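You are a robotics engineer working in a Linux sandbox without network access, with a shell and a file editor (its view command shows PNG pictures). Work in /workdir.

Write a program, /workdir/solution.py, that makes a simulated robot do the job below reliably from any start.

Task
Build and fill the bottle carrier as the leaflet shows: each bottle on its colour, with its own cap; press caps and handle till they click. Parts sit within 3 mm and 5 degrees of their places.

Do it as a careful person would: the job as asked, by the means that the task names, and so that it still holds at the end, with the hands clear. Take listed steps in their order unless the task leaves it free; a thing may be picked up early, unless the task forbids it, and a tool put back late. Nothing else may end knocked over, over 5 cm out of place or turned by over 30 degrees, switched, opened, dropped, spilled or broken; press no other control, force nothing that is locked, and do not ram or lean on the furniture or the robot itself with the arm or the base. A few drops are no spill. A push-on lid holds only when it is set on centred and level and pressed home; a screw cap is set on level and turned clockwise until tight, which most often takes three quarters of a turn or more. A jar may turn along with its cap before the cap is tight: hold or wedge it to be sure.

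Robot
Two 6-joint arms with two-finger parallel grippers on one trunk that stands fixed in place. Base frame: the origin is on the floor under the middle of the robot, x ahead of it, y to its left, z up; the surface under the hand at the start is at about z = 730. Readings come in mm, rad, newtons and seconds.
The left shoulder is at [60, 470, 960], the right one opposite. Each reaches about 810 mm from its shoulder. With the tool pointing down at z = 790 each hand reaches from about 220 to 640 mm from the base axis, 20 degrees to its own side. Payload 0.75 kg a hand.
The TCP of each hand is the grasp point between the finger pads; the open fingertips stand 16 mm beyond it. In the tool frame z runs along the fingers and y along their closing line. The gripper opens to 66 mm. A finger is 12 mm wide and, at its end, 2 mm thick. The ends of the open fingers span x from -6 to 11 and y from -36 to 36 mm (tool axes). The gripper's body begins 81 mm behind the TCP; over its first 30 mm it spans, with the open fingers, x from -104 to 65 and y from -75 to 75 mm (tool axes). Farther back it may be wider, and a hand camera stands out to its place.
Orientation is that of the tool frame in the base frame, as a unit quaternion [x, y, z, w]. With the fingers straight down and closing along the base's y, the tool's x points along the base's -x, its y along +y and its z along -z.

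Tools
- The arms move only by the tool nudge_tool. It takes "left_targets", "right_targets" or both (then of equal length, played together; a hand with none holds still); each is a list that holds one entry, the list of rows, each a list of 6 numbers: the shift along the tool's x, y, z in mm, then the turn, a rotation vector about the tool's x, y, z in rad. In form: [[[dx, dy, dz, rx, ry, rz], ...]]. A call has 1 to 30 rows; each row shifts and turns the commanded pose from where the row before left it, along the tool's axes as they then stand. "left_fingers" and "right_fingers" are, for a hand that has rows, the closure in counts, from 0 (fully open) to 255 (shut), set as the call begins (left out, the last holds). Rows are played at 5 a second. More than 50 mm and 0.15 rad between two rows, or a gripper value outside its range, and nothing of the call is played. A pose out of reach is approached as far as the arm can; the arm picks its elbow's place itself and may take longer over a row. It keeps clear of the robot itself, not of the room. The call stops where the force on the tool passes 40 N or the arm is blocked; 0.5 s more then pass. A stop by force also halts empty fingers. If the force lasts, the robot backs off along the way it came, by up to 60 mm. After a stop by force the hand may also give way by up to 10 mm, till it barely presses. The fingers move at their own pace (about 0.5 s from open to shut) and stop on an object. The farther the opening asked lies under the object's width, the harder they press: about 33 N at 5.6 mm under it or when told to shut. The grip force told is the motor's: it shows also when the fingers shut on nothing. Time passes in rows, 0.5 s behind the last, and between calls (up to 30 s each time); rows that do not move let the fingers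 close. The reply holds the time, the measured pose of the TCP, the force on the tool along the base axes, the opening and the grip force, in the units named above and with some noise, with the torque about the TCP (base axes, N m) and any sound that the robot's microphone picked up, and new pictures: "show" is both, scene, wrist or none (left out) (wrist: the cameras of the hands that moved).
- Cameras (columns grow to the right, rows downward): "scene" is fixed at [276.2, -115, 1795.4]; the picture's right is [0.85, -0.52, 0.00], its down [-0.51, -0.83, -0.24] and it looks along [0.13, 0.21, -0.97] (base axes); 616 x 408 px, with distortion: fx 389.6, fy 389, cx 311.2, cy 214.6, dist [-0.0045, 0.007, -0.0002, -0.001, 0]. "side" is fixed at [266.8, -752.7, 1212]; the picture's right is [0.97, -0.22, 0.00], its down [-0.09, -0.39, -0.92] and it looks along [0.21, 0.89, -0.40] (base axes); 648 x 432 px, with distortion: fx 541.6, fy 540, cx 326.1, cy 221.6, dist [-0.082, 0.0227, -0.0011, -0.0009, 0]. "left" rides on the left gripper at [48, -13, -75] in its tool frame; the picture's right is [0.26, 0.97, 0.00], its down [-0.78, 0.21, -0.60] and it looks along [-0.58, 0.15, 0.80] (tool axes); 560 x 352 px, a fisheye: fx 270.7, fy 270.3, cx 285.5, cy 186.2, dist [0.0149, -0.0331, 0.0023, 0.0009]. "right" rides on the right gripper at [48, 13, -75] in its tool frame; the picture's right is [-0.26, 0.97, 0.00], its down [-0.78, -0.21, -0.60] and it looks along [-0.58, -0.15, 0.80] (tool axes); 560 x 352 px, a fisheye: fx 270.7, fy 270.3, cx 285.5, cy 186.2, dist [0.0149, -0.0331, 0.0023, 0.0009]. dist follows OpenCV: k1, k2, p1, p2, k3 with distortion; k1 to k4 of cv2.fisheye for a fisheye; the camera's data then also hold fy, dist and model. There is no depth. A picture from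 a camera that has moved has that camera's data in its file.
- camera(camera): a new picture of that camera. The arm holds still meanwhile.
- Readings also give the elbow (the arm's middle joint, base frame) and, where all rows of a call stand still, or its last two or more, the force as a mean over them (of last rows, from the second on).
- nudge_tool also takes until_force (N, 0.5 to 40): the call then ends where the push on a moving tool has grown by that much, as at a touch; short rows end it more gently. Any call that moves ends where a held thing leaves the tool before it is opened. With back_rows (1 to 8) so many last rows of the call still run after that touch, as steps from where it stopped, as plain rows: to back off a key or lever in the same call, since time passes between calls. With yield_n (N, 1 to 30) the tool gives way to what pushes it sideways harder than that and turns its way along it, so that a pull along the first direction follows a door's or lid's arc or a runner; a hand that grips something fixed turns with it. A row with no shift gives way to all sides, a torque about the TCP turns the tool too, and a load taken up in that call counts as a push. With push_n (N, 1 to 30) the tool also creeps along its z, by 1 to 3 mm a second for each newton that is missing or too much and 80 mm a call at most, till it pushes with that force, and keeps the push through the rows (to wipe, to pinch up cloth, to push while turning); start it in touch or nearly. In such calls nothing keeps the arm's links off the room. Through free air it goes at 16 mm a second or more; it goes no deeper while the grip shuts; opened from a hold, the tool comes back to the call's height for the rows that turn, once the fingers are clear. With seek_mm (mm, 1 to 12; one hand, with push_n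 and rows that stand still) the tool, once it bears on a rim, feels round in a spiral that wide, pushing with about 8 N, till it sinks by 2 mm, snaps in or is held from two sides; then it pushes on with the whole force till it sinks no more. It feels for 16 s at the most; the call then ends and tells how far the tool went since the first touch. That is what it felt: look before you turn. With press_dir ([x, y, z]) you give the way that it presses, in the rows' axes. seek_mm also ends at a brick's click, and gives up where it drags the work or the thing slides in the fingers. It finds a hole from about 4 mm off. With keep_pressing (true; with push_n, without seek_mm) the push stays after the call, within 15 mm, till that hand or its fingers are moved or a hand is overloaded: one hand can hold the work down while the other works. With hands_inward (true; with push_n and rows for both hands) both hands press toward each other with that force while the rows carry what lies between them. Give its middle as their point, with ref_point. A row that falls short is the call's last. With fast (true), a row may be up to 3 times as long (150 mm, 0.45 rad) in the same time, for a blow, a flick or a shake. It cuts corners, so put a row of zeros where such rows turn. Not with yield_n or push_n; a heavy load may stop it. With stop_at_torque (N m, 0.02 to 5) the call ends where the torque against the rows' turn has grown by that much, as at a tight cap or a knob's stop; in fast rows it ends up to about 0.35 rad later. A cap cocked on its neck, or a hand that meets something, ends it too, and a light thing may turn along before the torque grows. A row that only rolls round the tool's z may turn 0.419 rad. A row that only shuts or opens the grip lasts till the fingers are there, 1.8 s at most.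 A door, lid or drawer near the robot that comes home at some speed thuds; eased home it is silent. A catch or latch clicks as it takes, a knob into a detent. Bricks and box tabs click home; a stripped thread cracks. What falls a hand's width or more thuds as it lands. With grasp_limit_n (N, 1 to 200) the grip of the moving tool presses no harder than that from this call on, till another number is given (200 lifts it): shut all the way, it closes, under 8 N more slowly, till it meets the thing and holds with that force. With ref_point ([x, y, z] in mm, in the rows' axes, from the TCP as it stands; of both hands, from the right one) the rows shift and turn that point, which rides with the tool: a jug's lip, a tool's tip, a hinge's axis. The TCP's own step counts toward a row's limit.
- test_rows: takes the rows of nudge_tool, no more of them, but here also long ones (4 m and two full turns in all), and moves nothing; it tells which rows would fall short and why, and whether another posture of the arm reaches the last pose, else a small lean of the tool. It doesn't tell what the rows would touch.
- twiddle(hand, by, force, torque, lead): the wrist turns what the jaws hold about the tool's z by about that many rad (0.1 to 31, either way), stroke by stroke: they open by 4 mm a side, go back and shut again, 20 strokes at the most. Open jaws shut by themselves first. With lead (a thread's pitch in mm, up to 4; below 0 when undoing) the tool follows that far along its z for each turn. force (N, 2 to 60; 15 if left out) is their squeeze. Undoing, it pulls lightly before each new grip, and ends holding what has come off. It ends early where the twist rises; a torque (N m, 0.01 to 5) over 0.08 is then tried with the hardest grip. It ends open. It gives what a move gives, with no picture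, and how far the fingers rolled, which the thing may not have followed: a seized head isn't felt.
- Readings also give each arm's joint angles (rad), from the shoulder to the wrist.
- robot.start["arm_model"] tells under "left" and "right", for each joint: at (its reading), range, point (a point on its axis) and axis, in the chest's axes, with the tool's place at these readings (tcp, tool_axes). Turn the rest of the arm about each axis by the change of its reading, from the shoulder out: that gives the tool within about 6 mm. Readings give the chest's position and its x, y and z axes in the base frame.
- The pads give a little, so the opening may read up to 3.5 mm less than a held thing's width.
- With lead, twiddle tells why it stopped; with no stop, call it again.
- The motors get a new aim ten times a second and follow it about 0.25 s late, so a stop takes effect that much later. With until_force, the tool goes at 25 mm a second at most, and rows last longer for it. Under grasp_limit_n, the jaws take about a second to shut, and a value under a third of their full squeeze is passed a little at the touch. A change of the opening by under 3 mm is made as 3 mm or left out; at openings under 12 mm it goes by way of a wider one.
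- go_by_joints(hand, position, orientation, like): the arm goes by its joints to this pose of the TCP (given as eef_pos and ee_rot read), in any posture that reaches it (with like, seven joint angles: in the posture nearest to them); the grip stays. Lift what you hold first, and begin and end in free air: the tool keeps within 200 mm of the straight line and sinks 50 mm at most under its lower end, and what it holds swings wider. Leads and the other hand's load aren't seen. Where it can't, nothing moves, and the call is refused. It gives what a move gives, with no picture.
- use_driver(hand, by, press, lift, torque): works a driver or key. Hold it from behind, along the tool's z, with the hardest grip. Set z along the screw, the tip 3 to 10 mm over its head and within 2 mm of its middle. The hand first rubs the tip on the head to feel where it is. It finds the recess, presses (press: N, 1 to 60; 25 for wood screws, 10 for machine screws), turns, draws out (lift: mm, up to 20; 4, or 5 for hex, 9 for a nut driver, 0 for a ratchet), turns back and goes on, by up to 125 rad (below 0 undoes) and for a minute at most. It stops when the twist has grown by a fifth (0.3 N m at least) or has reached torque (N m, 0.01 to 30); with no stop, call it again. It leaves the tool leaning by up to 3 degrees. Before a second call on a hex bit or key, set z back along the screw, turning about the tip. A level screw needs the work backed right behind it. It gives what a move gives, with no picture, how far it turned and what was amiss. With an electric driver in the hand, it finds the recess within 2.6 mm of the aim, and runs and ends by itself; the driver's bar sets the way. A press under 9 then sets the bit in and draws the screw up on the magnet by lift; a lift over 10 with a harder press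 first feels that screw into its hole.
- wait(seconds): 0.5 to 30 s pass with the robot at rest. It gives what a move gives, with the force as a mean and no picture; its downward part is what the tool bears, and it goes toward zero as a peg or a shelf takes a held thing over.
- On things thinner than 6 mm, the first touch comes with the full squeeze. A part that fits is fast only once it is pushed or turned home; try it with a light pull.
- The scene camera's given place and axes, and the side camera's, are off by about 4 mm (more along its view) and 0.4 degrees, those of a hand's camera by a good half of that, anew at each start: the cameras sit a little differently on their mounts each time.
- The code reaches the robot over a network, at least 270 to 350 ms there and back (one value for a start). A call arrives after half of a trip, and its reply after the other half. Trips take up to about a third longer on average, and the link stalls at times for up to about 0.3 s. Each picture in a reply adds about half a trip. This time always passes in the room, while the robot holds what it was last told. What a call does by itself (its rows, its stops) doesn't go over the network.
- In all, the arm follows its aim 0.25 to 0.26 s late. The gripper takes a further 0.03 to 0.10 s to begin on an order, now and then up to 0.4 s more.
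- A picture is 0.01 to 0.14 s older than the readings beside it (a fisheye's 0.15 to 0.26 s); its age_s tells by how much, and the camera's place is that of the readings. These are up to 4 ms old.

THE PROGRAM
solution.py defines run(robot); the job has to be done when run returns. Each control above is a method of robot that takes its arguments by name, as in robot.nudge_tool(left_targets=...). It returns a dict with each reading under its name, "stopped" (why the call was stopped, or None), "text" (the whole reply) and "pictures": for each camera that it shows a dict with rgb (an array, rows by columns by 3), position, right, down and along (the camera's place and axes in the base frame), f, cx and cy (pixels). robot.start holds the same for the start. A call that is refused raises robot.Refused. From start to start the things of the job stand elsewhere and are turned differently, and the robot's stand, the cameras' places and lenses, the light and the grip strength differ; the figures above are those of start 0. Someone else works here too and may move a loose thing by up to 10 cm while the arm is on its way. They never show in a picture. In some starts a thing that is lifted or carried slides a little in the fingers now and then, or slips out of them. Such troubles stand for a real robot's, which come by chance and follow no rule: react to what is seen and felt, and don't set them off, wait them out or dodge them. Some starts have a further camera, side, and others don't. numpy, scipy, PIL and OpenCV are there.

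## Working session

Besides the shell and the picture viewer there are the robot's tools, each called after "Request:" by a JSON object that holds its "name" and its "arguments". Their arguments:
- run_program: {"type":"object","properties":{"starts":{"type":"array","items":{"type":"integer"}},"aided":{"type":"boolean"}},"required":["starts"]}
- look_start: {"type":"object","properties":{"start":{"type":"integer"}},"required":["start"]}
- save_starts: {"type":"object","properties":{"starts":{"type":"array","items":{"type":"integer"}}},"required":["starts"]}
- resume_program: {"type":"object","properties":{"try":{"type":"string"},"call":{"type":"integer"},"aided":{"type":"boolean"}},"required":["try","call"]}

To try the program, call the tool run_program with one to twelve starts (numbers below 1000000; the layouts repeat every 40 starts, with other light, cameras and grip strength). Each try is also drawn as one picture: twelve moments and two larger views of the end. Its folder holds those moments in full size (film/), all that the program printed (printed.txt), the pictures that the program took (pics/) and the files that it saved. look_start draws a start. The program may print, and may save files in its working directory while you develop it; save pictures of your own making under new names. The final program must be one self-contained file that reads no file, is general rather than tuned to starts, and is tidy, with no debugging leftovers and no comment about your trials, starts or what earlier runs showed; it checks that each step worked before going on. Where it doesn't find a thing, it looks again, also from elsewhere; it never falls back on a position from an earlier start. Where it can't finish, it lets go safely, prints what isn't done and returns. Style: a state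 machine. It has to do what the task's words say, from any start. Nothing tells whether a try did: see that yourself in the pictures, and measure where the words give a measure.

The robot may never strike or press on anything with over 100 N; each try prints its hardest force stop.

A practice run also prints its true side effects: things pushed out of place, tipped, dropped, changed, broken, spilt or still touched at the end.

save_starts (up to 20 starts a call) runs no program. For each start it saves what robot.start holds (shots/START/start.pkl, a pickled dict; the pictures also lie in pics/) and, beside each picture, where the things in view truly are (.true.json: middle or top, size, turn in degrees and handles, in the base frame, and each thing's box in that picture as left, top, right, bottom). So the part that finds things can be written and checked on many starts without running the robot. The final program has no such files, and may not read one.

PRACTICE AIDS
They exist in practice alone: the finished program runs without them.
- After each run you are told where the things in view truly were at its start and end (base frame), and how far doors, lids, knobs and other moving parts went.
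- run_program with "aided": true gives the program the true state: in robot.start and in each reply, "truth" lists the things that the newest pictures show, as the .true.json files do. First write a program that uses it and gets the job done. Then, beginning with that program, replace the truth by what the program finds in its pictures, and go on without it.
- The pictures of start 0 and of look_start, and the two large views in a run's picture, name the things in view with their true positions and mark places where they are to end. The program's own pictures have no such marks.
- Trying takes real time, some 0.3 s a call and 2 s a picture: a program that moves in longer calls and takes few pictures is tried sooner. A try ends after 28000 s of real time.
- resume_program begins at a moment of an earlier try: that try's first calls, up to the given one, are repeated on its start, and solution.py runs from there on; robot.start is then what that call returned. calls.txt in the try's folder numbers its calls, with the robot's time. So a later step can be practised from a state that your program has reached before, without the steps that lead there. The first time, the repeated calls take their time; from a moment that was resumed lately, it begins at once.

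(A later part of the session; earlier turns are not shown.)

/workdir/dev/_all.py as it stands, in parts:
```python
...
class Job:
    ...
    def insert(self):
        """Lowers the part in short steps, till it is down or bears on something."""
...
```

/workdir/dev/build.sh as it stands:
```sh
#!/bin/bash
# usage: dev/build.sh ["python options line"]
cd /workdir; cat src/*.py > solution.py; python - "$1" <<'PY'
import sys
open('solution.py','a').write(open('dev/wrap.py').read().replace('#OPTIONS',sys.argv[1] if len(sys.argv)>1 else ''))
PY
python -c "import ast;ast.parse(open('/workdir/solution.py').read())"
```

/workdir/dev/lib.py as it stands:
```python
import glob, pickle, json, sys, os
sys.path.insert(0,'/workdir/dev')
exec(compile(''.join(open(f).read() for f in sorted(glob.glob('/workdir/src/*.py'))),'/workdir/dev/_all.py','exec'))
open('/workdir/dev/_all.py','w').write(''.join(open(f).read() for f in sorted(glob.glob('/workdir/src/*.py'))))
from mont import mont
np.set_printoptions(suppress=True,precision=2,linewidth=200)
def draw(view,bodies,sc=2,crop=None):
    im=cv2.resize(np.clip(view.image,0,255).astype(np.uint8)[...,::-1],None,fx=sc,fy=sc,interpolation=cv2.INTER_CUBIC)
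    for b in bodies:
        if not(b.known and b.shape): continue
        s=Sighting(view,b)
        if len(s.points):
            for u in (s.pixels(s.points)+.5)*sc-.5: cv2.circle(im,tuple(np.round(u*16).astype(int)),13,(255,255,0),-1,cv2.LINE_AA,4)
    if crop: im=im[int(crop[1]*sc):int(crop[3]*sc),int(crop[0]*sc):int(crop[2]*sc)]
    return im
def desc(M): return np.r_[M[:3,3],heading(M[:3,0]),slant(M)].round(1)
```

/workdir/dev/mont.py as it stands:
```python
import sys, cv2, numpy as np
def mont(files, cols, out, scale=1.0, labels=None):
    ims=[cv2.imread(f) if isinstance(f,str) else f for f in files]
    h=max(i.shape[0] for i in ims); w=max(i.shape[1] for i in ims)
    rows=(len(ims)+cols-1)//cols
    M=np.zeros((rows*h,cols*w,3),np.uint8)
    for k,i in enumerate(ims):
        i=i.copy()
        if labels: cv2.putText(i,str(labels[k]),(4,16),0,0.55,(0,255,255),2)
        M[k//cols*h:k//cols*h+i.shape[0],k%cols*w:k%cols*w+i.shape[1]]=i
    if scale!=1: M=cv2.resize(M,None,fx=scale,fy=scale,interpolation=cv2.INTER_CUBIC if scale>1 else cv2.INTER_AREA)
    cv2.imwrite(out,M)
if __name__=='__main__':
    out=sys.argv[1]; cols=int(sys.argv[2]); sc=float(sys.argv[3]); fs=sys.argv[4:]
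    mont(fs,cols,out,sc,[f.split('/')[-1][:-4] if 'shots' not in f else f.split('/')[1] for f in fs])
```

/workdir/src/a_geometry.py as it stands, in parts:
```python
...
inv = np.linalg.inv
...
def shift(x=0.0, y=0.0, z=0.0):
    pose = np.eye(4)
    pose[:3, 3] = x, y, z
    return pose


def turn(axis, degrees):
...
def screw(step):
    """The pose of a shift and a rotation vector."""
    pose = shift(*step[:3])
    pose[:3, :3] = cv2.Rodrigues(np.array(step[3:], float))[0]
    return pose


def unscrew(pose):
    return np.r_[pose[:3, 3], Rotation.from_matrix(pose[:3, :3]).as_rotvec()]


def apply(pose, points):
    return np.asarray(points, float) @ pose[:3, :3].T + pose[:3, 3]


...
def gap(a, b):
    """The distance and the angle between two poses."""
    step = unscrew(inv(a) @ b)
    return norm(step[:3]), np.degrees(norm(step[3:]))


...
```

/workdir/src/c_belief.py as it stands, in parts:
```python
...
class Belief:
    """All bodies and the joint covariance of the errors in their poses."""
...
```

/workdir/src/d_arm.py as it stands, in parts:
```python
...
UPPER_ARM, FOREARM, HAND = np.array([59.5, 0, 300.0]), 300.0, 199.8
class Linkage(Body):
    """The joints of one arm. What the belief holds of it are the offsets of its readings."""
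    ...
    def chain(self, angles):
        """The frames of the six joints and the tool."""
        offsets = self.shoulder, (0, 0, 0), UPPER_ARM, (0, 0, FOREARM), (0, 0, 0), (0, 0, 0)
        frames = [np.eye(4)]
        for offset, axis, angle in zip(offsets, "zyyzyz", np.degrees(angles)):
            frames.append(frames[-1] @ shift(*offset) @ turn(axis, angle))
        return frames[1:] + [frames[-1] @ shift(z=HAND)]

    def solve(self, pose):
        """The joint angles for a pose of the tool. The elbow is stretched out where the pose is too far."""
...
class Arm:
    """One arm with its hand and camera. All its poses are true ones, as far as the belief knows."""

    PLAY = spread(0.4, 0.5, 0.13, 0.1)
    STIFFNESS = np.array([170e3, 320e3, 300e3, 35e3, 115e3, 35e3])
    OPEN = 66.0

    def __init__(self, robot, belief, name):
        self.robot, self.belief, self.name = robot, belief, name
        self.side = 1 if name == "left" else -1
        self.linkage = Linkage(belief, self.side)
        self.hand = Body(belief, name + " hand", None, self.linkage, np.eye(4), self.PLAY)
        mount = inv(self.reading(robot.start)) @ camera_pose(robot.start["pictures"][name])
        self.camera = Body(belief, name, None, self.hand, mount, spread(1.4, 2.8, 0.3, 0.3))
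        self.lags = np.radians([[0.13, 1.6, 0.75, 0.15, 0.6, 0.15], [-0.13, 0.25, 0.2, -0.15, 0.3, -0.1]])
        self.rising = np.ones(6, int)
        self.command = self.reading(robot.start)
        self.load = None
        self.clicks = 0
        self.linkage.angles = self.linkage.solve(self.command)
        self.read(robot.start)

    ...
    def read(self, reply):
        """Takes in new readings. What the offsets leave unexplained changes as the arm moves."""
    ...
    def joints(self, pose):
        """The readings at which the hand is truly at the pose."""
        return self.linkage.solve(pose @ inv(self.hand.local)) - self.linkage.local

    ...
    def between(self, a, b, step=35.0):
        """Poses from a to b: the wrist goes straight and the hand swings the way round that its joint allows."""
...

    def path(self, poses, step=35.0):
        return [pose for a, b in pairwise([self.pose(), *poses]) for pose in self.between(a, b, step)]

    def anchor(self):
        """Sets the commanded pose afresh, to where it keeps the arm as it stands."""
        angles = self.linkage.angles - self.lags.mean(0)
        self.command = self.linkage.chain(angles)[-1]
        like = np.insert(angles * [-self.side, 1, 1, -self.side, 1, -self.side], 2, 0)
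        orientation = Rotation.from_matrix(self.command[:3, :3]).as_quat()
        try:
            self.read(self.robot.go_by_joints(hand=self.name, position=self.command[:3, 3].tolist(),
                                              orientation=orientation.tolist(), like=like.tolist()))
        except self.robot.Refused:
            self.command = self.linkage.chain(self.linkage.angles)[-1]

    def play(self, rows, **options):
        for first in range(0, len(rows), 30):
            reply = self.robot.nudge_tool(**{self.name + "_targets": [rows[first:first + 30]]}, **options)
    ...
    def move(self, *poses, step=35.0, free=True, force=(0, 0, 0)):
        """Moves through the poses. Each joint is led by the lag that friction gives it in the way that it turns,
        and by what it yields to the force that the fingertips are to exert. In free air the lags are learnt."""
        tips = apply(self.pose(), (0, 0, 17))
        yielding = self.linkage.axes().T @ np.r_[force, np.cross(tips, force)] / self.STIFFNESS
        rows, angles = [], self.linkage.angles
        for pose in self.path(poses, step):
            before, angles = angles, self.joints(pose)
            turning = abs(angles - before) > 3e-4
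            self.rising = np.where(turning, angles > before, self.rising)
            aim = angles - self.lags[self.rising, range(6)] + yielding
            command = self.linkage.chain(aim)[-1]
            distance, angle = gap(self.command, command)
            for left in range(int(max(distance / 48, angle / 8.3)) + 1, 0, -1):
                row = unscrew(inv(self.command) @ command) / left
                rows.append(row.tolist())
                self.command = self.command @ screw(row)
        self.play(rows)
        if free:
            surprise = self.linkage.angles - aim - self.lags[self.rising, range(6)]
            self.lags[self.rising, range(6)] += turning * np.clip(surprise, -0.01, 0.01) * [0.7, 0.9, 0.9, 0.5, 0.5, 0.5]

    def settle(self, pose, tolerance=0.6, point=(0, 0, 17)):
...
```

```bash
cd /workdir; cat > dev/lag.py <<'E'
from lib import *
def cmds(run):
    L=pickle.load(open(run+'/log.pkl','rb')); B=Belief(); out=[]
    for name,side in (('left',1),('right',-1)):
        lk=Linkage(B,side)
        def rd(r):
            p=shift(*r[name+'_eef_pos']); p[:3,:3]=Rotation.from_quat(r[name+'_ee_rot']).as_matrix(); return p
        cmd=rd(L[0][2]); q=lk.solve(cmd)
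        for i,(n,k,r) in enumerate(L):
            if isinstance(r,Exception): continue
            if n=='go_by_joints' and k['hand']==name:
                cmd=shift(*k['position']); cmd[:3,:3]=Rotation.from_quat(k['orientation']).as_matrix(); q=lk.solve(rd(r))
            if n=='nudge_tool' and name+'_targets' in k:
                cs=[lk.solve(cmd)]
                for row in k[name+'_targets'][0]: cmd=cmd@screw(row); cs.append(lk.solve(cmd))
                q1=lk.solve(rd(r)); out.append((name,i,np.degrees(cs),np.degrees(q),np.degrees(q1),r['stopped'])); q=q1
    return out
if __name__=='__main__':
    for name,i,cs,q0,q1,st in cmds(sys.argv[1]):
        if abs(cs[-1]-cs[0]).max()<1e-3: continue
        print(name[0],i,len(cs)-1,' | '.join(f'{q1[j]-q0[j]:6.1f} {cs[-1][j]-cs[-2][j]:5.1f} {q1[j]-cs[-1][j]:5.2f}' for j in range(6)))
E
cd dev; python lag.py ../runs/008_start0
```

```text
l 2 1    0.1   0.1 -0.08 |   -0.3  -0.9  1.48 |   -0.7  -1.2  0.96 |   -0.0   0.3 -0.16 |    0.8   1.0 -0.05 |    0.1   0.0 -0.05
l 3 4   -6.8  -2.2  0.17 |  -20.7  -5.1  1.26 |   22.6   5.1 -0.30 |   -0.5  -0.1 -0.14 |   -3.4  -0.0  0.18 |   23.0   5.3  0.02
l 11 8  -14.0  -1.0 -0.15 |   49.6   8.3  0.25 |  -66.4 -13.9  1.48 |    1.4   0.2  0.01 |   15.0   5.4 -0.51 |  -18.6  -1.5  0.27
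l 13 8   27.2   4.3 -0.06 |  -29.3  -2.1  1.83 |   47.1   2.9 -0.33 |   -1.0  -0.3  0.23 |  -24.0  -1.7  0.46 |    1.2   1.3 -0.11
l 15 4   -0.3  -0.1  0.17 |    3.5   1.2  0.37 |  -18.3  -4.8  0.49 |   -8.3  -2.5  0.19 |   37.9   9.5 -0.22 |   -4.3  -1.8  0.01
l 17 5  -11.3  -3.0  0.14 |  -24.1  -4.2  1.21 |   38.0   6.4 -0.49 |    5.1   0.2 -0.22 |  -29.8  -5.4  0.59 |   19.3   2.9 -0.17
l 24 8   -0.6  -0.0  0.12 |   52.3   7.0  0.51 |  -42.5  -8.5  0.97 |   -0.0  -0.0  0.02 |   -9.0   1.6 -0.40 |  -28.9  -3.6  0.43
l 26 2   -0.1  -0.0  0.07 |    3.5   2.0  0.21 |    2.7   0.9  0.13 |    0.2   0.1 -0.16 |   -6.2  -2.8  0.15 |   -0.5  -0.1 -0.08
l 28 1   -0.1   0.2 -0.22 |    3.3   3.1  0.40 |   -0.1  -0.9  0.87 |    0.0  -0.4  0.30 |   -3.1  -3.2  0.26 |    0.1   0.1 -0.14
l 29 1    0.1   0.1 -0.18 |    0.1  -1.0  1.53 |   -0.1   0.9 -0.20 |   -0.4  -0.1  0.03 |    0.1   0.6 -0.21 |   -0.0  -0.0 -0.15
l 30 1    0.1  -0.0 -0.07 |   -0.0  -0.2  1.72 |    0.3   0.2 -0.08 |    0.3   0.3 -0.04 |   -0.0  -0.6  0.36 |    0.1  -0.0 -0.06
l 31 1   -0.1  -0.3  0.15 |   -0.1  -0.2  1.82 |   -0.0  -1.1  0.93 |   -0.1  -0.3  0.14 |   -0.4  -0.0 -0.03 |   -0.0  -0.2  0.16
l 32 1   -0.1  -0.0  0.08 |    0.0  -0.1  1.96 |   -0.2  -0.0  0.76 |    0.2  -0.0  0.34 |    0.1   0.6 -0.48 |   -0.2  -0.0 -0.02
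l 35 12   -7.5  -0.9  1.26 |  -12.6  -0.9  2.27 |   24.6   1.7 -0.49 |    0.1  -0.0 -0.05 |  -11.9  -0.8  0.42 |   -7.1  -0.6 -1.89
l 36 12   -8.5  -0.8  1.18 |   -5.4  -0.4  1.82 |   10.1   0.7 -0.05 |   -0.3  -0.0  0.01 |   -5.0  -0.3  0.15 |   -8.5  -0.8 -1.46
l 37 12  -12.6  -1.0  0.78 |    3.0   0.3  0.40 |   -5.3  -0.6  0.98 |    0.4  -0.0  0.13 |    2.5   0.3 -0.50 |  -16.0  -1.3 -0.61
l 39 2   -0.0   0.0  0.05 |   -8.5  -4.0  1.85 |   -2.4  -1.6  0.67 |    0.1  -0.0 -0.04 |   10.9   5.5 -0.25 |    0.1   0.0  0.12
l 41 9    0.3   0.0 -0.01 |   -2.9  -0.3  1.76 |   -3.6  -0.5  0.77 |   -0.6  -1.3  0.00 |   -2.5  -0.3  0.42 |   61.7   7.5 -0.23
l 45 2    0.0   0.0 -0.06 |    6.2   3.1  0.39 |   -2.3  -1.1  0.43 |    0.2   0.0 -0.00 |   -5.4  -3.0  1.07 |    0.5   0.1  0.17
l 47 9   -6.6  -0.7  0.06 |    5.6   0.7  0.48 |  -12.2  -1.5  0.56 |    6.4  -0.3  0.15 |   15.3   1.7  0.08 |  -69.5  -7.2  0.33
l 49 16   11.0   0.7 -0.06 |    3.5   0.4  0.14 |   -6.3  -0.7  1.25 |  -12.0  -0.4  0.23 |    2.4   1.1 -0.39 |  135.3   8.2 -0.29
l 51 13   24.7   3.1  0.04 |  -48.1  -3.0  1.23 |   38.6   0.9  0.06 |    6.2   0.1 -0.01 |   11.3   2.6 -0.29 |  -68.4  -3.9  0.44
l 60 8  -50.4  -5.4  0.27 |   14.5   4.4 -0.16 |   11.7  -1.4  1.14 |   47.6  11.6 -0.54 |  -43.6  -0.8 -0.01 |  -82.3 -14.7  0.41
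r 7 1    0.1   0.1  0.00 |    0.1   0.8  0.39 |    0.1  -0.0  0.35 |    0.0   0.2 -0.15 |   -0.3  -0.1  0.01 |    0.1   0.1  0.03
r 8 8  -31.0  -5.9  0.41 |  -37.1  -2.9  0.96 |   54.3   3.9 -0.15 |   -0.1   0.3 -0.18 |  -18.5  -1.0  0.64 |  -60.3  -9.6  0.78
r 18 5   -3.0  -0.4  0.06 |   25.8   5.2  0.17 |  -25.3  -6.0  0.89 |   -0.9  -0.3  0.10 |   -5.7  -0.1  0.40 |    7.2   1.6 -0.07
r 20 6   13.4   2.0  0.08 |   10.3   2.0  0.16 |   -6.6  -1.8  1.15 |   10.1   3.1 -0.49 |  -17.6  -2.0  0.13 |  -30.4  -6.0  0.51
r 22 8  -11.3  -2.1  0.04 |  -35.1  -4.3  1.09 |   31.9   2.7 -0.20 |   -8.2   0.5 -0.12 |   22.6   4.3 -0.21 |   26.1   2.1 -0.56
r 43 1   -0.0   0.1 -0.07 |   -0.4  -0.0  0.69 |    0.4   0.1  0.16 |   -0.1  -0.4  0.15 |    0.4   0.2 -0.05 |    0.5   0.2 -0.22
r 53 10   32.0   1.9  0.24 |   44.6   5.2  0.17 |  -30.6  -5.9  1.17 |    0.2   0.4 -0.32 |  -25.0  -0.4  0.14 |   -2.0  -1.7  0.67
r 55 8   -4.7  -0.5  0.12 |   12.4   1.8  0.76 |  -25.0  -3.6  0.24 |    5.3  -0.3  0.14 |   21.9   2.9  0.26 |  -66.1  -7.7  0.28
r 57 17   10.5   0.7 -0.21 |   -4.1  -0.2  2.17 |    9.9   0.4 -0.04 |  -10.9  -0.4  0.29 |   -4.9   0.5 -0.20 |  134.4   7.9 -0.26
r 59 11  -37.4  -5.7  0.51 |  -52.5  -3.1  0.95 |   45.6   0.5  0.04 |    5.7   0.1 -0.27 |    8.0   3.1 -0.32 |  -66.3  -8.2  0.92
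r 62 11  -27.3  -1.3  0.12 |   60.6   6.6  0.14 |  -44.5  -8.4  1.19 |   55.5   2.2 -0.61 |   -6.1   7.6 -0.62 | -112.9  -3.9  0.46
r 64 2    3.2   1.5  0.13 |    6.6   3.4  0.32 |   -3.6  -1.9  0.73 |    2.3   1.2 -0.55 |   -3.6  -1.5 -0.04 |   -1.5  -0.5  0.35
r 66 1    1.0   1.1 -0.04 |    3.2   3.2  0.30 |   -1.2  -1.0  0.55 |    0.8   1.1 -0.90 |   -1.2  -1.6  0.37 |   -0.8  -0.9  0.39
r 67 1    0.0   0.1 -0.07 |    0.1  -0.0  0.46 |    0.0   0.7 -0.16 |    0.5   0.2 -0.57 |   -0.3  -0.1  0.19 |    0.5   0.8  0.15
r 68 1   -0.0   0.0 -0.11 |   -0.0  -0.7  1.12 |    0.5   0.2  0.12 |   -0.5  -0.9 -0.16 |    0.2   0.6 -0.24 |   -0.5  -0.7  0.37
r 69 1    0.0   0.0 -0.12 |   -0.0  -0.1  1.24 |    0.1  -0.7  0.91 |    0.8   0.8 -0.23 |   -0.2  -0.6  0.16 |    0.1   0.5 -0.04
r 70 1   -0.0   0.0 -0.14 |   -0.0  -0.1  1.35 |   -0.4  -0.3  0.84 |   -0.4  -0.7 -0.01 |    0.1   0.5 -0.29 |   -0.0  -0.0 -0.09
r 72 1    0.2   0.2 -0.19 |    0.0   1.2  0.20 |   -0.5  -0.5  0.86 |   -0.5  -0.1 -0.36 |    0.2   0.0 -0.16 |    0.4   0.4 -0.12
r 73 1   -0.0   0.0 -0.24 |    0.1   0.1  0.25 |   -0.0  -0.0  0.83 |    0.4   0.4 -0.38 |   -0.1  -0.5  0.21 |    0.0   0.0 -0.15
r 75 2    0.1   0.0 -0.15 |   -2.5  -1.8  2.46 |    0.7   0.3 -0.04 |   -1.3  -0.5 -0.40 |    1.4   0.8 -0.30 |    2.8   1.3  0.06
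r 76 14    2.4   0.0 -34.68 |  -11.3   4.6 19.27 |    7.1   0.3 -42.86 |   -0.6   4.4 -39.50 |    0.8   0.7 31.03 |    5.0  -5.5 23.69
```

```bash
cd /workdir; dev/build.sh "
def EXP(job):
    rg=np.random.default_rng(1)
    for a in job.arms:
        a.anchor(); a.move(a.raised(a.pose(),1000)); job.park(a)
    for a in job.arms:
        n=0
        while n<22:
            p=pointing((rg.uniform(280,650),a.side*rg.uniform(0,400),rg.uniform(930,1020)),rg.uniform(-100,100),rg.choice([0,10,30,50]))
            if not a.strain(p)<1.5: continue
            n+=1
            w=a.between(a.pose(),p,3)
            a.move(w[-5] if len(w)>5 else p,w[-2] if len(w)>2 else p,p)
            for k in range(2):
                d=rg.normal(size=3)*[8,8,12]; q=shift(*d)@a.pose()
                a.move(q,step=5)
        job.park(a)
"
```

```text
(no output)
```

Request:
{"name": "run_program", "arguments": {"starts": [1,2,3]}}

```text
start 1: the program ran to its end; ended at 304 s after 140 calls; force stops 0; side effects: none; picture: runs/010_start1/film.png
truly, at the start (base frame, mm): plywood carrier base middle [578.0, 63.0, 755.0], turned 5.0 degrees; long divider middle [584.0, -193.0, 766.0], turned -96.0 degrees; short divider middle [533.0, -143.0, 766.0], turned -96.0 degrees; short divider middle [479.0, -138.0, 766.0], turned -96.0 degrees; picnic name plate middle [491.0, -262.0, 765.0], turned -96.0 degrees; red juice bottle middle [575.0, 375.0, 789.0], turned -90.0 degrees; orange juice bottle middle [652.0, 451.0, 789.0], turned -90.0 degrees; yellow juice bottle middle [575.0, 299.0, 789.0], turned -90.0 degrees; green juice bottle middle [652.0, 299.0, 789.0], turned -90.0 degrees; blue juice bottle middle [575.0, 451.0, 789.0], turned -90.0 degrees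; purple juice bottle middle [652.0, 375.0, 789.0], turned -90.0 degrees; red juice cap middle [497.0, 299.0, 744.0], turned 107.0 degrees; orange juice cap middle [377.0, 278.0, 738.0], turned 72.0 degrees; yellow juice cap middle [517.0, 463.0, 744.0], turned 97.0 degrees; green juice cap middle [465.0, 463.0, 744.0], turned -90.0 degrees; blue juice cap middle [513.0, 357.0, 744.0], turned -90.0 degrees
truly, at the end (base frame, mm): plywood carrier base middle [578.0, 63.0, 755.0], turned 5.0 degrees; long divider middle [584.0, -193.0, 766.0], turned -96.0 degrees; short divider middle [533.0, -143.0, 766.0], turned -96.0 degrees; short divider middle [479.0, -138.0, 766.0], turned -96.0 degrees; picnic name plate middle [491.0, -262.0, 765.0], turned -96.0 degrees; red juice bottle middle [575.0, 375.0, 789.0], turned -90.0 degrees; orange juice bottle middle [652.0, 451.0, 789.0], turned -90.0 degrees; yellow juice bottle middle [575.0, 299.0, 789.0], turned -90.0 degrees; green juice bottle middle [652.0, 299.0, 789.0], turned -90.0 degrees; blue juice bottle middle [575.0, 451.0, 789.0], turned -90.0 degrees; purple juice bottle middle [652.0, 375.0, 789.0], turned -90.0 degrees; red juice cap middle [497.0, 299.0, 744.0], turned 107.0 degrees; orange juice cap middle [377.0, 278.0, 738.0], turned 72.0 degrees; yellow juice cap middle [517.0, 463.0, 744.0], turned 97.0 degrees; green juice cap middle [465.0, 463.0, 744.0], turned -90.0 degrees; blue juice cap middle [513.0, 357.0, 744.0], turned -90.0 degrees

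start 2: the program ran to its end; ended at 308 s after 140 calls; force stops 0; side effects: none; picture: runs/010_start2/film.png
truly, at the start (base frame, mm): plywood carrier base middle [530.0, 72.0, 755.0], turned -173.0 degrees; long divider middle [521.0, -169.0, 766.0], turned -91.0 degrees; short divider middle [467.0, -123.0, 766.0], turned -91.0 degrees; short divider middle [412.0, -122.0, 766.0], turned -91.0 degrees; picnic name plate middle [435.0, -246.0, 765.0], turned -91.0 degrees; red juice bottle middle [525.0, 375.0, 789.0], turned -90.0 degrees; orange juice bottle middle [602.0, 451.0, 789.0], turned -90.0 degrees; yellow juice bottle middle [525.0, 299.0, 789.0], turned -90.0 degrees; green juice bottle middle [602.0, 299.0, 789.0], turned -90.0 degrees; blue juice bottle middle [525.0, 451.0, 789.0], turned -90.0 degrees; purple juice bottle middle [602.0, 375.0, 789.0], turned -90.0 degrees; red juice cap middle [463.0, 287.0, 744.0], turned -90.0 degrees; orange juice cap middle [239.0, 312.0, 738.0], turned 112.0 degrees; yellow juice cap middle [463.0, 427.0, 744.0], turned -90.0 degrees; green juice cap middle [415.0, 463.0, 744.0], turned -90.0 degrees; blue juice cap middle [463.0, 357.0, 744.0], turned -90.0 degrees
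truly, at the end (base frame, mm): plywood carrier base middle [530.0, 72.0, 755.0], turned -173.0 degrees; long divider middle [521.0, -169.0, 766.0], turned -91.0 degrees; short divider middle [467.0, -123.0, 766.0], turned -91.0 degrees; short divider middle [412.0, -122.0, 766.0], turned -91.0 degrees; picnic name plate middle [435.0, -246.0, 765.0], turned -91.0 degrees; red juice bottle middle [525.0, 375.0, 789.0], turned -90.0 degrees; orange juice bottle middle [602.0, 451.0, 789.0], turned -90.0 degrees; yellow juice bottle middle [525.0, 299.0, 789.0], turned -90.0 degrees; green juice bottle middle [602.0, 299.0, 789.0], turned -90.0 degrees; blue juice bottle middle [525.0, 451.0, 789.0], turned -90.0 degrees; purple juice bottle middle [602.0, 375.0, 789.0], turned -90.0 degrees; red juice cap middle [463.0, 287.0, 744.0], turned -90.0 degrees; orange juice cap middle [239.0, 312.0, 738.0], turned 112.0 degrees; yellow juice cap middle [463.0, 427.0, 744.0], turned -90.0 degrees; green juice cap middle [415.0, 463.0, 744.0], turned -90.0 degrees; blue juice cap middle [463.0, 357.0, 744.0], turned -90.0 degrees

start 3: the program ran to its end; ended at 301 s after 140 calls; force stops 0; side effects: none; picture: runs/010_start3/film.png
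truly, at the start (base frame, mm): plywood carrier base middle [558.0, 110.0, 755.0], turned -96.0 degrees; long divider middle [574.0, -182.0, 766.0], turned -87.0 degrees; short divider middle [516.0, -140.0, 766.0], turned -87.0 degrees; short divider middle [461.0, -143.0, 766.0], turned -87.0 degrees; picnic name plate middle [493.0, -264.0, 765.0], turned -87.0 degrees; red juice bottle middle [593.0, 379.0, 789.0], turned -88.0 degrees; orange juice bottle middle [667.0, 458.0, 789.0], turned -88.0 degrees; yellow juice bottle middle [596.0, 303.0, 789.0], turned -88.0 degrees; green juice bottle middle [673.0, 306.0, 789.0], turned -88.0 degrees; blue juice bottle middle [590.0, 455.0, 789.0], turned -88.0 degrees; purple juice bottle middle [670.0, 382.0, 789.0], turned -88.0 degrees; red juice cap middle [535.0, 289.0, 744.0], turned -88.0 degrees; orange juice cap middle [485.0, 323.0, 744.0], turned -88.0 degrees; yellow juice cap middle [529.0, 429.0, 744.0], turned -88.0 degrees; green juice cap middle [480.0, 463.0, 744.0], turned -88.0 degrees; blue juice cap middle [532.0, 359.0, 744.0], turned -88.0 degrees
truly, at the end (base frame, mm): plywood carrier base middle [558.0, 110.0, 755.0], turned -96.0 degrees; long divider middle [574.0, -182.0, 766.0], turned -87.0 degrees; short divider middle [516.0, -140.0, 766.0], turned -87.0 degrees; short divider middle [461.0, -143.0, 766.0], turned -87.0 degrees; picnic name plate middle [493.0, -264.0, 765.0], turned -87.0 degrees; red juice bottle middle [593.0, 379.0, 789.0], turned -88.0 degrees; orange juice bottle middle [667.0, 458.0, 789.0], turned -88.0 degrees; yellow juice bottle middle [596.0, 303.0, 789.0], turned -88.0 degrees; green juice bottle middle [673.0, 306.0, 789.0], turned -88.0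 degrees; blue juice bottle middle [590.0, 455.0, 789.0], turned -88.0 degrees; purple juice bottle middle [670.0, 382.0, 789.0], turned -88.0 degrees; red juice cap middle [535.0, 289.0, 744.0], turned -88.0 degrees; orange juice cap middle [485.0, 323.0, 744.0], turned -88.0 degrees; yellow juice cap middle [529.0, 429.0, 744.0], turned -88.0 degrees; green juice cap middle [480.0, 463.0, 744.0], turned -88.0 degrees; blue juice cap middle [532.0, 359.0, 744.0], turned -88.0 degrees
```

```bash
cd /workdir/dev; cat > lag2.py <<'E'
from lag import *
B=Belief(); lk=Linkage(B,1)
def tau(q):
    f=lk.chain(np.radians(q)); e,w,t=f[2][:3,3],f[4][:3,3],f[6][:3,3]; s=f[1][:3,3]
    pts=[(0.79,s+.65*(e-s),2),(0.73,e+.5*(w-e),3),(0.8,w+.45*(t-w),6)]
    out=np.zeros(6)
    for j,k in enumerate((2,1,1,2,1,2)):
        for m,c,n in pts:
            if j<n: out[j]+=f[j][:3,k]@np.cross(c-f[j][:3,3],[0,0,-m*9.81e-3])
    return out
for s in (1,2,3):
  for arm in ('left','right'):
    D=[(tau(q1),q1-q0,cs[-1]-cs[-2],q1-cs[-1],len(cs)) for name,i,cs,q0,q1,st in cmds(f'../runs/010_start{s}') if name==arm and i>7]
    T,M,C,L=[np.array([d[k] for d in D]) for k in range(4)]; N=np.array([d[4] for d in D])
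    line=f'{s}{arm[0]} '
    for j in range(6):
        for sg in (-1,1):
            m=(sg*M[:,j]>0.5)&(sg*C[:,j]>0.03)
            A=np.c_[np.ones(m.sum()),T[m,j]] if j in(1,2,4) else np.ones((m.sum(),1))
            x=np.linalg.lstsq(A,L[m,j],rcond=None)[0]; line+=f'{np.round(x,2)}~{(L[m,j]-A@x).std():.2f} '
        line+='| '
    print(line)
print(T.mean(0),T.std(0))
E
python lag2.py; python lag.py ../runs/010_start1 | sed -n 8,40p
```

```text
1l [0.04]~0.12 [-0.2]~0.08 | [0.21 0.26]~0.22 [-0.14  0.06]~0.15 | [0.43 0.13]~0.25 [-0.74  0.17]~0.35 | [0.25]~0.27 [-0.07]~0.26 | [0.29 0.3 ]~0.29 [-0.09 -0.19]~0.24 | [0.09]~0.22 [-0.21]~0.23 | 
1r [0.14]~0.12 [-0.12]~0.10 | [0.28 0.22]~0.14 [0.01 0.02]~0.13 | [0.71 0.11]~0.33 [-0.5   0.22]~0.24 | [0.32]~0.32 [-0.11]~0.25 | [ 0.06 -0.07]~0.22 [-0.36  0.59]~0.24 | [0.17]~0.22 [-0.24]~0.30 | 
2l [0.06]~0.10 [-0.22]~0.12 | [0.32 0.2 ]~0.18 [ 0.14 -0.02]~0.25 | [-1.34  0.78]~0.52 [-1.01  0.35]~0.29 | [0.39]~0.26 [-0.]~0.22 | [0.14 0.56]~0.24 [-0.29 -0.22]~0.38 | [0.08]~0.15 [-0.33]~0.28 | 
2r [0.11]~0.10 [-0.12]~0.10 | [0.54 0.21]~0.14 [0.16 0.02]~0.18 | [0.36 0.14]~0.34 [ 0.08 -0.01]~0.19 | [0.17]~0.29 [-0.11]~0.27 | [0.09 0.23]~0.15 [-0.15  0.36]~0.29 | [0.04]~0.24 [-0.16]~0.21 | 
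3l [0.24]~0.13 [0.01]~0.14 | [0.34 0.22]~0.13 [-0.53  0.11]~0.21 | [ 1.01 -0.05]~0.38 [-0.16  0.01]~0.20 | [0.14]~0.33 [-0.39]~0.15 | [0.27 0.28]~0.20 [-0.17  0.63]~0.30 | [0.38]~0.19 [-0.09]~0.26 | 
3r [0.19]~0.08 [-0.1]~0.11 | [0.36 0.22]~0.12 [-0.02  0.03]~0.16 | [-3.66  1.4 ]~0.32 [-0.77  0.24]~0.21 | [-0.04]~0.39 [-0.18]~0.23 | [0.26 0.75]~0.16 [-0.25  0.11]~0.29 | [0.17]~0.17 [0.07]~0.30 | 
[ 0.    6.26  3.37  0.04  0.04 -0.  ] [0.   1.67 0.15 0.25 0.13 0.  ]
l 12 2   -0.7  -0.3  0.08 |   -0.4  -0.5  1.70 |    2.4   0.8  0.50 |    0.1   0.1 -0.16 |   -1.2  -0.3 -0.21 |   -0.6  -0.3  0.02
l 13 19   -1.3  -0.0  0.12 |  -18.1  -0.2  1.54 |   21.3   0.2  0.01 |   -0.1  -0.1 -0.03 |    5.8  -0.1  0.27 | -132.9  -1.5  0.10
l 14 1   -0.6  -0.5 -0.02 |    0.2   1.4  0.30 |   -0.9  -1.7  0.80 |    0.1  -0.1  0.12 |    0.4   0.8 -0.13 |   -0.4  -0.4  0.07
l 15 5    1.9   0.4 -0.24 |   -1.6  -0.3  1.63 |    4.7   0.9 -0.17 |   -0.1  -0.0 -0.08 |   -3.0  -0.6  0.41 |    1.9   0.4 -0.18
l 16 27   25.3   0.2 -0.26 |   25.1   0.4  0.38 |  -35.0  -0.6  0.76 |  -28.8  -0.4  0.47 |    3.9   0.9 -0.13 |  209.0   1.3 -0.32
l 17 3   -1.4  -0.5  0.08 |   -0.0  -0.0  1.78 |   -0.0  -0.1  0.84 |    0.5   0.1  0.15 |   -0.6  -0.2  0.22 |   -1.2  -0.5  0.28
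l 18 3   -1.0  -0.3  0.09 |    1.1   0.3  0.55 |   -0.6  -0.0  0.27 |    0.4   0.0  0.32 |   -0.8  -0.4  0.71 |   -0.6  -0.2  0.07
l 19 15  -24.4  -0.8  0.09 |  -57.2  -0.6  0.97 |   91.9   0.8 -0.10 |   92.4   0.7 -0.00 |  -51.0   1.5 -0.06 | -166.8  -2.0 -0.10
l 20 3    0.1   0.1 -0.39 |   -2.9  -0.9  0.91 |    0.0  -0.1  0.65 |   -3.5  -1.2  0.26 |    1.4   0.4  0.19 |    4.1   1.5 -0.65
l 21 3   -1.3  -0.3 -0.28 |   -0.0   0.1  0.13 |   -1.7  -0.7  1.09 |   -1.7  -0.6  0.54 |    1.7   0.5  0.20 |    1.6   0.6 -0.74
l 22 10   35.0   0.3 -0.19 |   40.8   0.8  0.21 |  -48.7  -1.2  0.89 |  -87.1   0.2  0.41 |   15.5   1.1 -0.34 |  148.6   0.8 -0.46
l 23 5    0.9   0.2 -0.17 |    1.5   0.3  0.20 |    1.8   0.3  0.02 |   -1.5  -0.3  0.35 |   -2.8  -0.5  0.15 |    3.2   0.6 -0.07
l 24 3    1.4   0.4 -0.05 |    0.5   0.2  0.23 |    0.3  -0.0  0.26 |   -0.8  -0.2  0.08 |    0.1   0.1 -0.21 |    2.1   0.5  0.15
l 25 14  -31.5  -0.5  0.03 |   -2.8   0.1  0.27 |   -0.8  -0.3  0.90 |   40.4  -0.2  0.21 |   16.6   0.6 -0.19 | -143.4  -1.8 -0.03
l 26 3   -0.9  -0.4  0.09 |   -0.6  -0.4  1.58 |    3.0   1.0 -0.01 |    0.1   0.1  0.12 |   -1.5  -0.5  0.33 |   -1.4  -0.5 -0.01
l 27 5    0.7   0.1 -0.10 |    2.1   0.4  0.23 |    0.7   0.1 -0.08 |   -0.2   0.0 -0.25 |   -3.0  -0.6  0.28 |    0.2   0.0 -0.00
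l 28 17    3.1   0.0 -0.20 |   27.4   0.5  0.45 |  -53.3  -1.0  0.89 |  -42.4  -0.9  0.86 |  -11.0   0.7  0.02 |  120.7   1.1 -0.41
l 29 2    0.3   0.2 -0.13 |    0.1  -0.3  2.26 |    0.1   0.1 -0.08 |   -0.2   0.0  0.34 |    0.5   0.3 -0.16 |    0.1  -0.0 -0.13
l 30 2    0.6   0.3 -0.08 |    2.0   0.9  0.65 |   -3.6  -1.7  0.46 |    0.3   0.1  0.08 |    1.8   0.8  0.25 |   -0.2  -0.2  0.12
l 31 14  -32.0  -0.5 -0.05 |  -29.8  -0.1  1.66 |   63.6   0.2  0.02 |   85.7  -0.5 -0.11 |   16.0   1.0 -0.31 | -160.3  -1.0 -0.13
l 32 3   -1.3  -0.4 -0.02 |   -0.3  -0.1  1.81 |    1.8   0.8 -0.52 |   -0.2   0.0 -0.32 |   -0.2  -0.1  0.44 |   -1.8  -0.8  0.54
l 33 3    0.7   0.3 -0.19 |   -0.5  -0.1  1.50 |   -1.1  -0.5  0.89 |   -0.6  -0.1 -0.22 |    0.1   0.2 -0.44 |    2.1   0.6  0.02
l 34 13   25.3   0.4 -0.40 |    2.5   0.2  0.31 |  -19.6  -0.6  0.81 |  -45.7  -0.6  0.25 |   12.4  -0.0  0.14 |  -24.9  -0.8 -0.15
l 35 4    1.2   0.2 -0.10 |    2.8   0.7  0.53 |   -2.8  -0.6  0.45 |   -0.1   0.0 -0.37 |    0.0  -0.0  0.53 |    1.0   0.2 -0.07
l 36 3   -0.1  -0.0 -0.01 |    0.0  -0.0  1.64 |   -2.0  -0.6  0.36 |    0.1  -0.0 -0.15 |    2.4   0.6  0.20 |    0.0   0.1 -0.23
l 37 11  -25.4  -0.6  0.21 |   -9.2  -0.0  1.68 |   16.0   0.1 -0.14 |   23.4   0.5 -0.57 |   -8.4  -0.3  0.03 |   33.9   0.6 -0.09
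l 38 5    1.5   0.3 -0.12 |   -0.2  -0.0  1.68 |    4.1   0.8 -0.23 |    0.7   0.2 -0.39 |   -3.8  -0.8  0.40 |   -0.6  -0.2  0.26
l 39 8   -2.3  -0.3  0.05 |   -4.1  -0.5  1.97 |   -0.1  -0.0  0.27 |   -1.1  -0.1 -0.07 |    5.2   0.6  0.37 |    0.6   0.1  0.01
l 40 11    6.6   0.1 -0.24 |    6.9   0.2  0.36 |  -10.2  -0.2  0.72 |  -25.8  -0.5  0.36 |  -12.7   0.3  0.06 |   83.1   1.7 -0.38
l 41 2   -0.5  -0.3  0.27 |   -0.3  -0.1  1.90 |   -0.8  -0.4  0.75 |    0.1   0.0 -0.42 |    1.1   0.6  0.06 |   -0.5  -0.3  0.24
l 42 1   -0.5  -0.2 -0.10 |   -0.5  -0.6  1.94 |    1.0   2.2 -0.46 |    0.7   0.0  0.24 |   -0.4  -0.9  0.56 |   -0.6  -0.2 -0.17
l 43 12   41.9   0.4 -0.22 |  -13.7   0.0  0.64 |   17.0  -0.1  0.29 |    7.1   0.0 -0.20 |  -22.4  -0.2  0.70 |    0.1   0.0  0.16
l 44 3    1.4   0.5 -0.28 |   -2.5  -0.7  1.52 |    2.9   0.9 -0.21 |   -0.9  -0.3  0.07 |   -1.0  -0.3  0.46 |    1.6   0.6 -0.14
```

```bash
cd /workdir; ls shots/0 shots/0/pics; python - <<'E'
import json,glob
f=glob.glob('shots/0/**/*scene*.true.json',recursive=True)[0]
d=json.load(open(f)); print(type(d)); 
for x in (d if isinstance(d,list) else d.get('things',d))[:7]: print(x)
E
grep -n "def truth" -A12 dev/geo.py
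```

```text
shots/0:
pics
start.pkl

shots/0/pics:
000_left.json
000_left.png
000_left.true.json
000_right.json
000_right.png
000_right.true.json
000_scene.json
000_scene.png
000_scene.true.json
000_side.json
000_side.png
000_side.true.json
<class 'dict'>
{'name': 'plywood carrier base', 'centre': [528.0, 112.0, 755.0], 'size': [239.0, 153.0, 50.0], 'yaw': -91.0, 'tilt': 0, 'foot_top_z': [730.0, 780.0], 'box': [309, 143, 392, 229]}
{'name': 'long divider', 'centre': [578.0, -170.0, 766.0], 'size': [186.0, 5.0, 60.0], 'yaw': -88.0, 'tilt': 0, 'foot_top_z': [736.0, 796.0], 'box': [399, 233, 449, 295]}
{'name': 'short divider', 'centre': [522.0, -127.0, 766.0], 'size': [126.0, 5.0, 60.0], 'yaw': -88.0, 'tilt': 0, 'foot_top_z': [736.0, 796.0], 'box': [380, 240, 413, 284]}
{'name': 'short divider', 'centre': [467.0, -128.0, 766.0], 'size': [126.0, 5.0, 60.0], 'yaw': -88.0, 'tilt': 0, 'foot_top_z': [736.0, 796.0], 'box': [363, 252, 396, 295]}
{'name': 'picnic name plate', 'centre': [496.0, -250.0, 765.0], 'size': [50.0, 4.0, 58.0], 'yaw': -88.0, 'tilt': 0, 'foot_top_z': [736.0, 794.0], 'box': [406, 300, 424, 317]}
{'name': 'red juice bottle', 'centre': [575.0, 375.0, 789.0], 'size': [50.0, 50.0, 106.0], 'yaw': -90.0, 'tilt': 0, 'foot_top_z': [736.0, 842.0], 'box': [304, 87, 321, 118]}
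{'name': 'orange juice bottle', 'centre': [652.0, 451.0, 789.0], 'size': [50.0, 50.0, 106.0], 'yaw': -90.0, 'tilt': 0, 'foot_top_z': [736.0, 842.0], 'box': [313, 54, 331, 86]}
123:def truth(s):
124-    import glob
125-    Tt={}
126-    for f in glob.glob(f'/workdir/shots/{s}/pics/*.true.json'):
127-        for t in json.load(open(f))['things']: Tt[(t['name'],tuple(t['centre']))]=t
128-    return list(Tt.values())
129-def boxedges(E,name,lo,hi,step=5):
130-    lo=np.array(lo,float);hi=np.array(hi,float)
131-    for ax in range(3):
132-        for i in (0,1):
133-            for j in (0,1):
134-                a=lo.copy(); o=[k for k in range(3) if k!=ax]; a[o[0]]=(lo,hi)[i][o[0]]; a[o[1]]=(lo,hi)[j][o[1]]; b=a.copy(); b[ax]=hi[ax]
135-                L=hi[ax]-lo[ax]
```

```bash
cd /workdir; python - <<'E'
s=open('src/d_arm.py').read()
s=s.replace('''        self.lags = np.radians([[0.13, 1.6, 0.75, 0.15, 0.6, 0.15], [-0.13, 0.25, 0.2, -0.15, 0.3, -0.1]])
''','''        self.lags = np.radians([[0.13, 0.37, 0.85, 0.2, 0.2, 0.17], [-0.13, 0.03, 0.0, -0.17, -0.2, -0.17]])
''')
s=s.replace('''    OPEN = 66.0
''','''    JITTER = np.radians([0.05, 0.06, 0.08, 0.15, 0.15, 0.2])
    OPEN = 66.0
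''')
s=s.replace('''    def path(self, poses, step=35.0):
        return [pose for a, b in pairwise([self.pose(), *poses]) for pose in self.between(a, b, step)]
''','''    def path(self, poses, step=35.0):
        """Poses to pass in even steps, with a gentle start and end."""
        way = [self.pose()] + [pose for a, b in pairwise([self.pose(), *poses]) for pose in self.between(a, b, step)]
        for _ in range(2):
            for index in (-1, 1):
                a, b = (way[-1], way[-2]) if index < 0 else way[:2]
                if max(gap(a, b) / np.array([8, 2])) > 1:
                    way.insert(index, a @ screw(0.35 * unscrew(inv(a) @ b)))
        return way[1:]

    def lag(self, angles):
        """How far each joint comes to rest from its aim, after falling and after rising. The shoulder's lag grows
        with the weight that it bears."""
        elbow = apply(turn("y", np.degrees(angles[1])), UPPER_ARM)[0]
        moment = 0.02 * elbow + 0.0114 * FOREARM * np.sin(angles[1] + angles[2])
        return self.lags + moment * np.radians([[0, 0.22, 0, 0, 0, 0], [0, 0.03, 0, 0, 0, 0]])
''')
s=s.replace("angles = self.linkage.angles - self.lags.mean(0)","angles = self.linkage.angles - self.lag(self.linkage.angles).mean(0)")
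s=s.replace('''        rows, angles = [], self.linkage.angles
        for pose in self.path(poses, step):
            before, angles = angles, self.joints(pose)
            turning = abs(angles - before) > 3e-4
            self.rising = np.where(turning, angles > before, self.rising)
            aim = angles - self.lags[self.rising, range(6)] + yielding
            command = self.linkage.chain(aim)[-1]
''','''        rows, passed, turned = [], self.linkage.angles, False
        for pose in self.path(poses, step):
            angles = self.joints(pose)
            turning = abs(angles - passed) > self.JITTER
            self.rising = np.where(turning, angles > passed, self.rising)
            passed, turned = np.where(turning, angles, passed), turned | turning
            command = self.linkage.chain(angles - self.lag(angles)[self.rising, range(6)] + yielding)[-1]
''')
s=s.replace('''            surprise = self.linkage.angles - aim - self.lags[self.rising, range(6)]
            self.lags[self.rising, range(6)] += turning * np.clip(surprise, -0.01, 0.01) * [0.7, 0.9, 0.9, 0.5, 0.5, 0.5]
''','''            surprise = np.clip(self.linkage.angles - angles, -0.008, 0.008)
            self.lags[self.rising, range(6)] += turned * surprise * [0.5, 0.5, 0.35, 0.3, 0.3, 0.3]
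''')
open('src/d_arm.py','w').write(s)
E
dev/build.sh "UNTIL='job.state==\"choose\"'"
```

```text
(no output)
```

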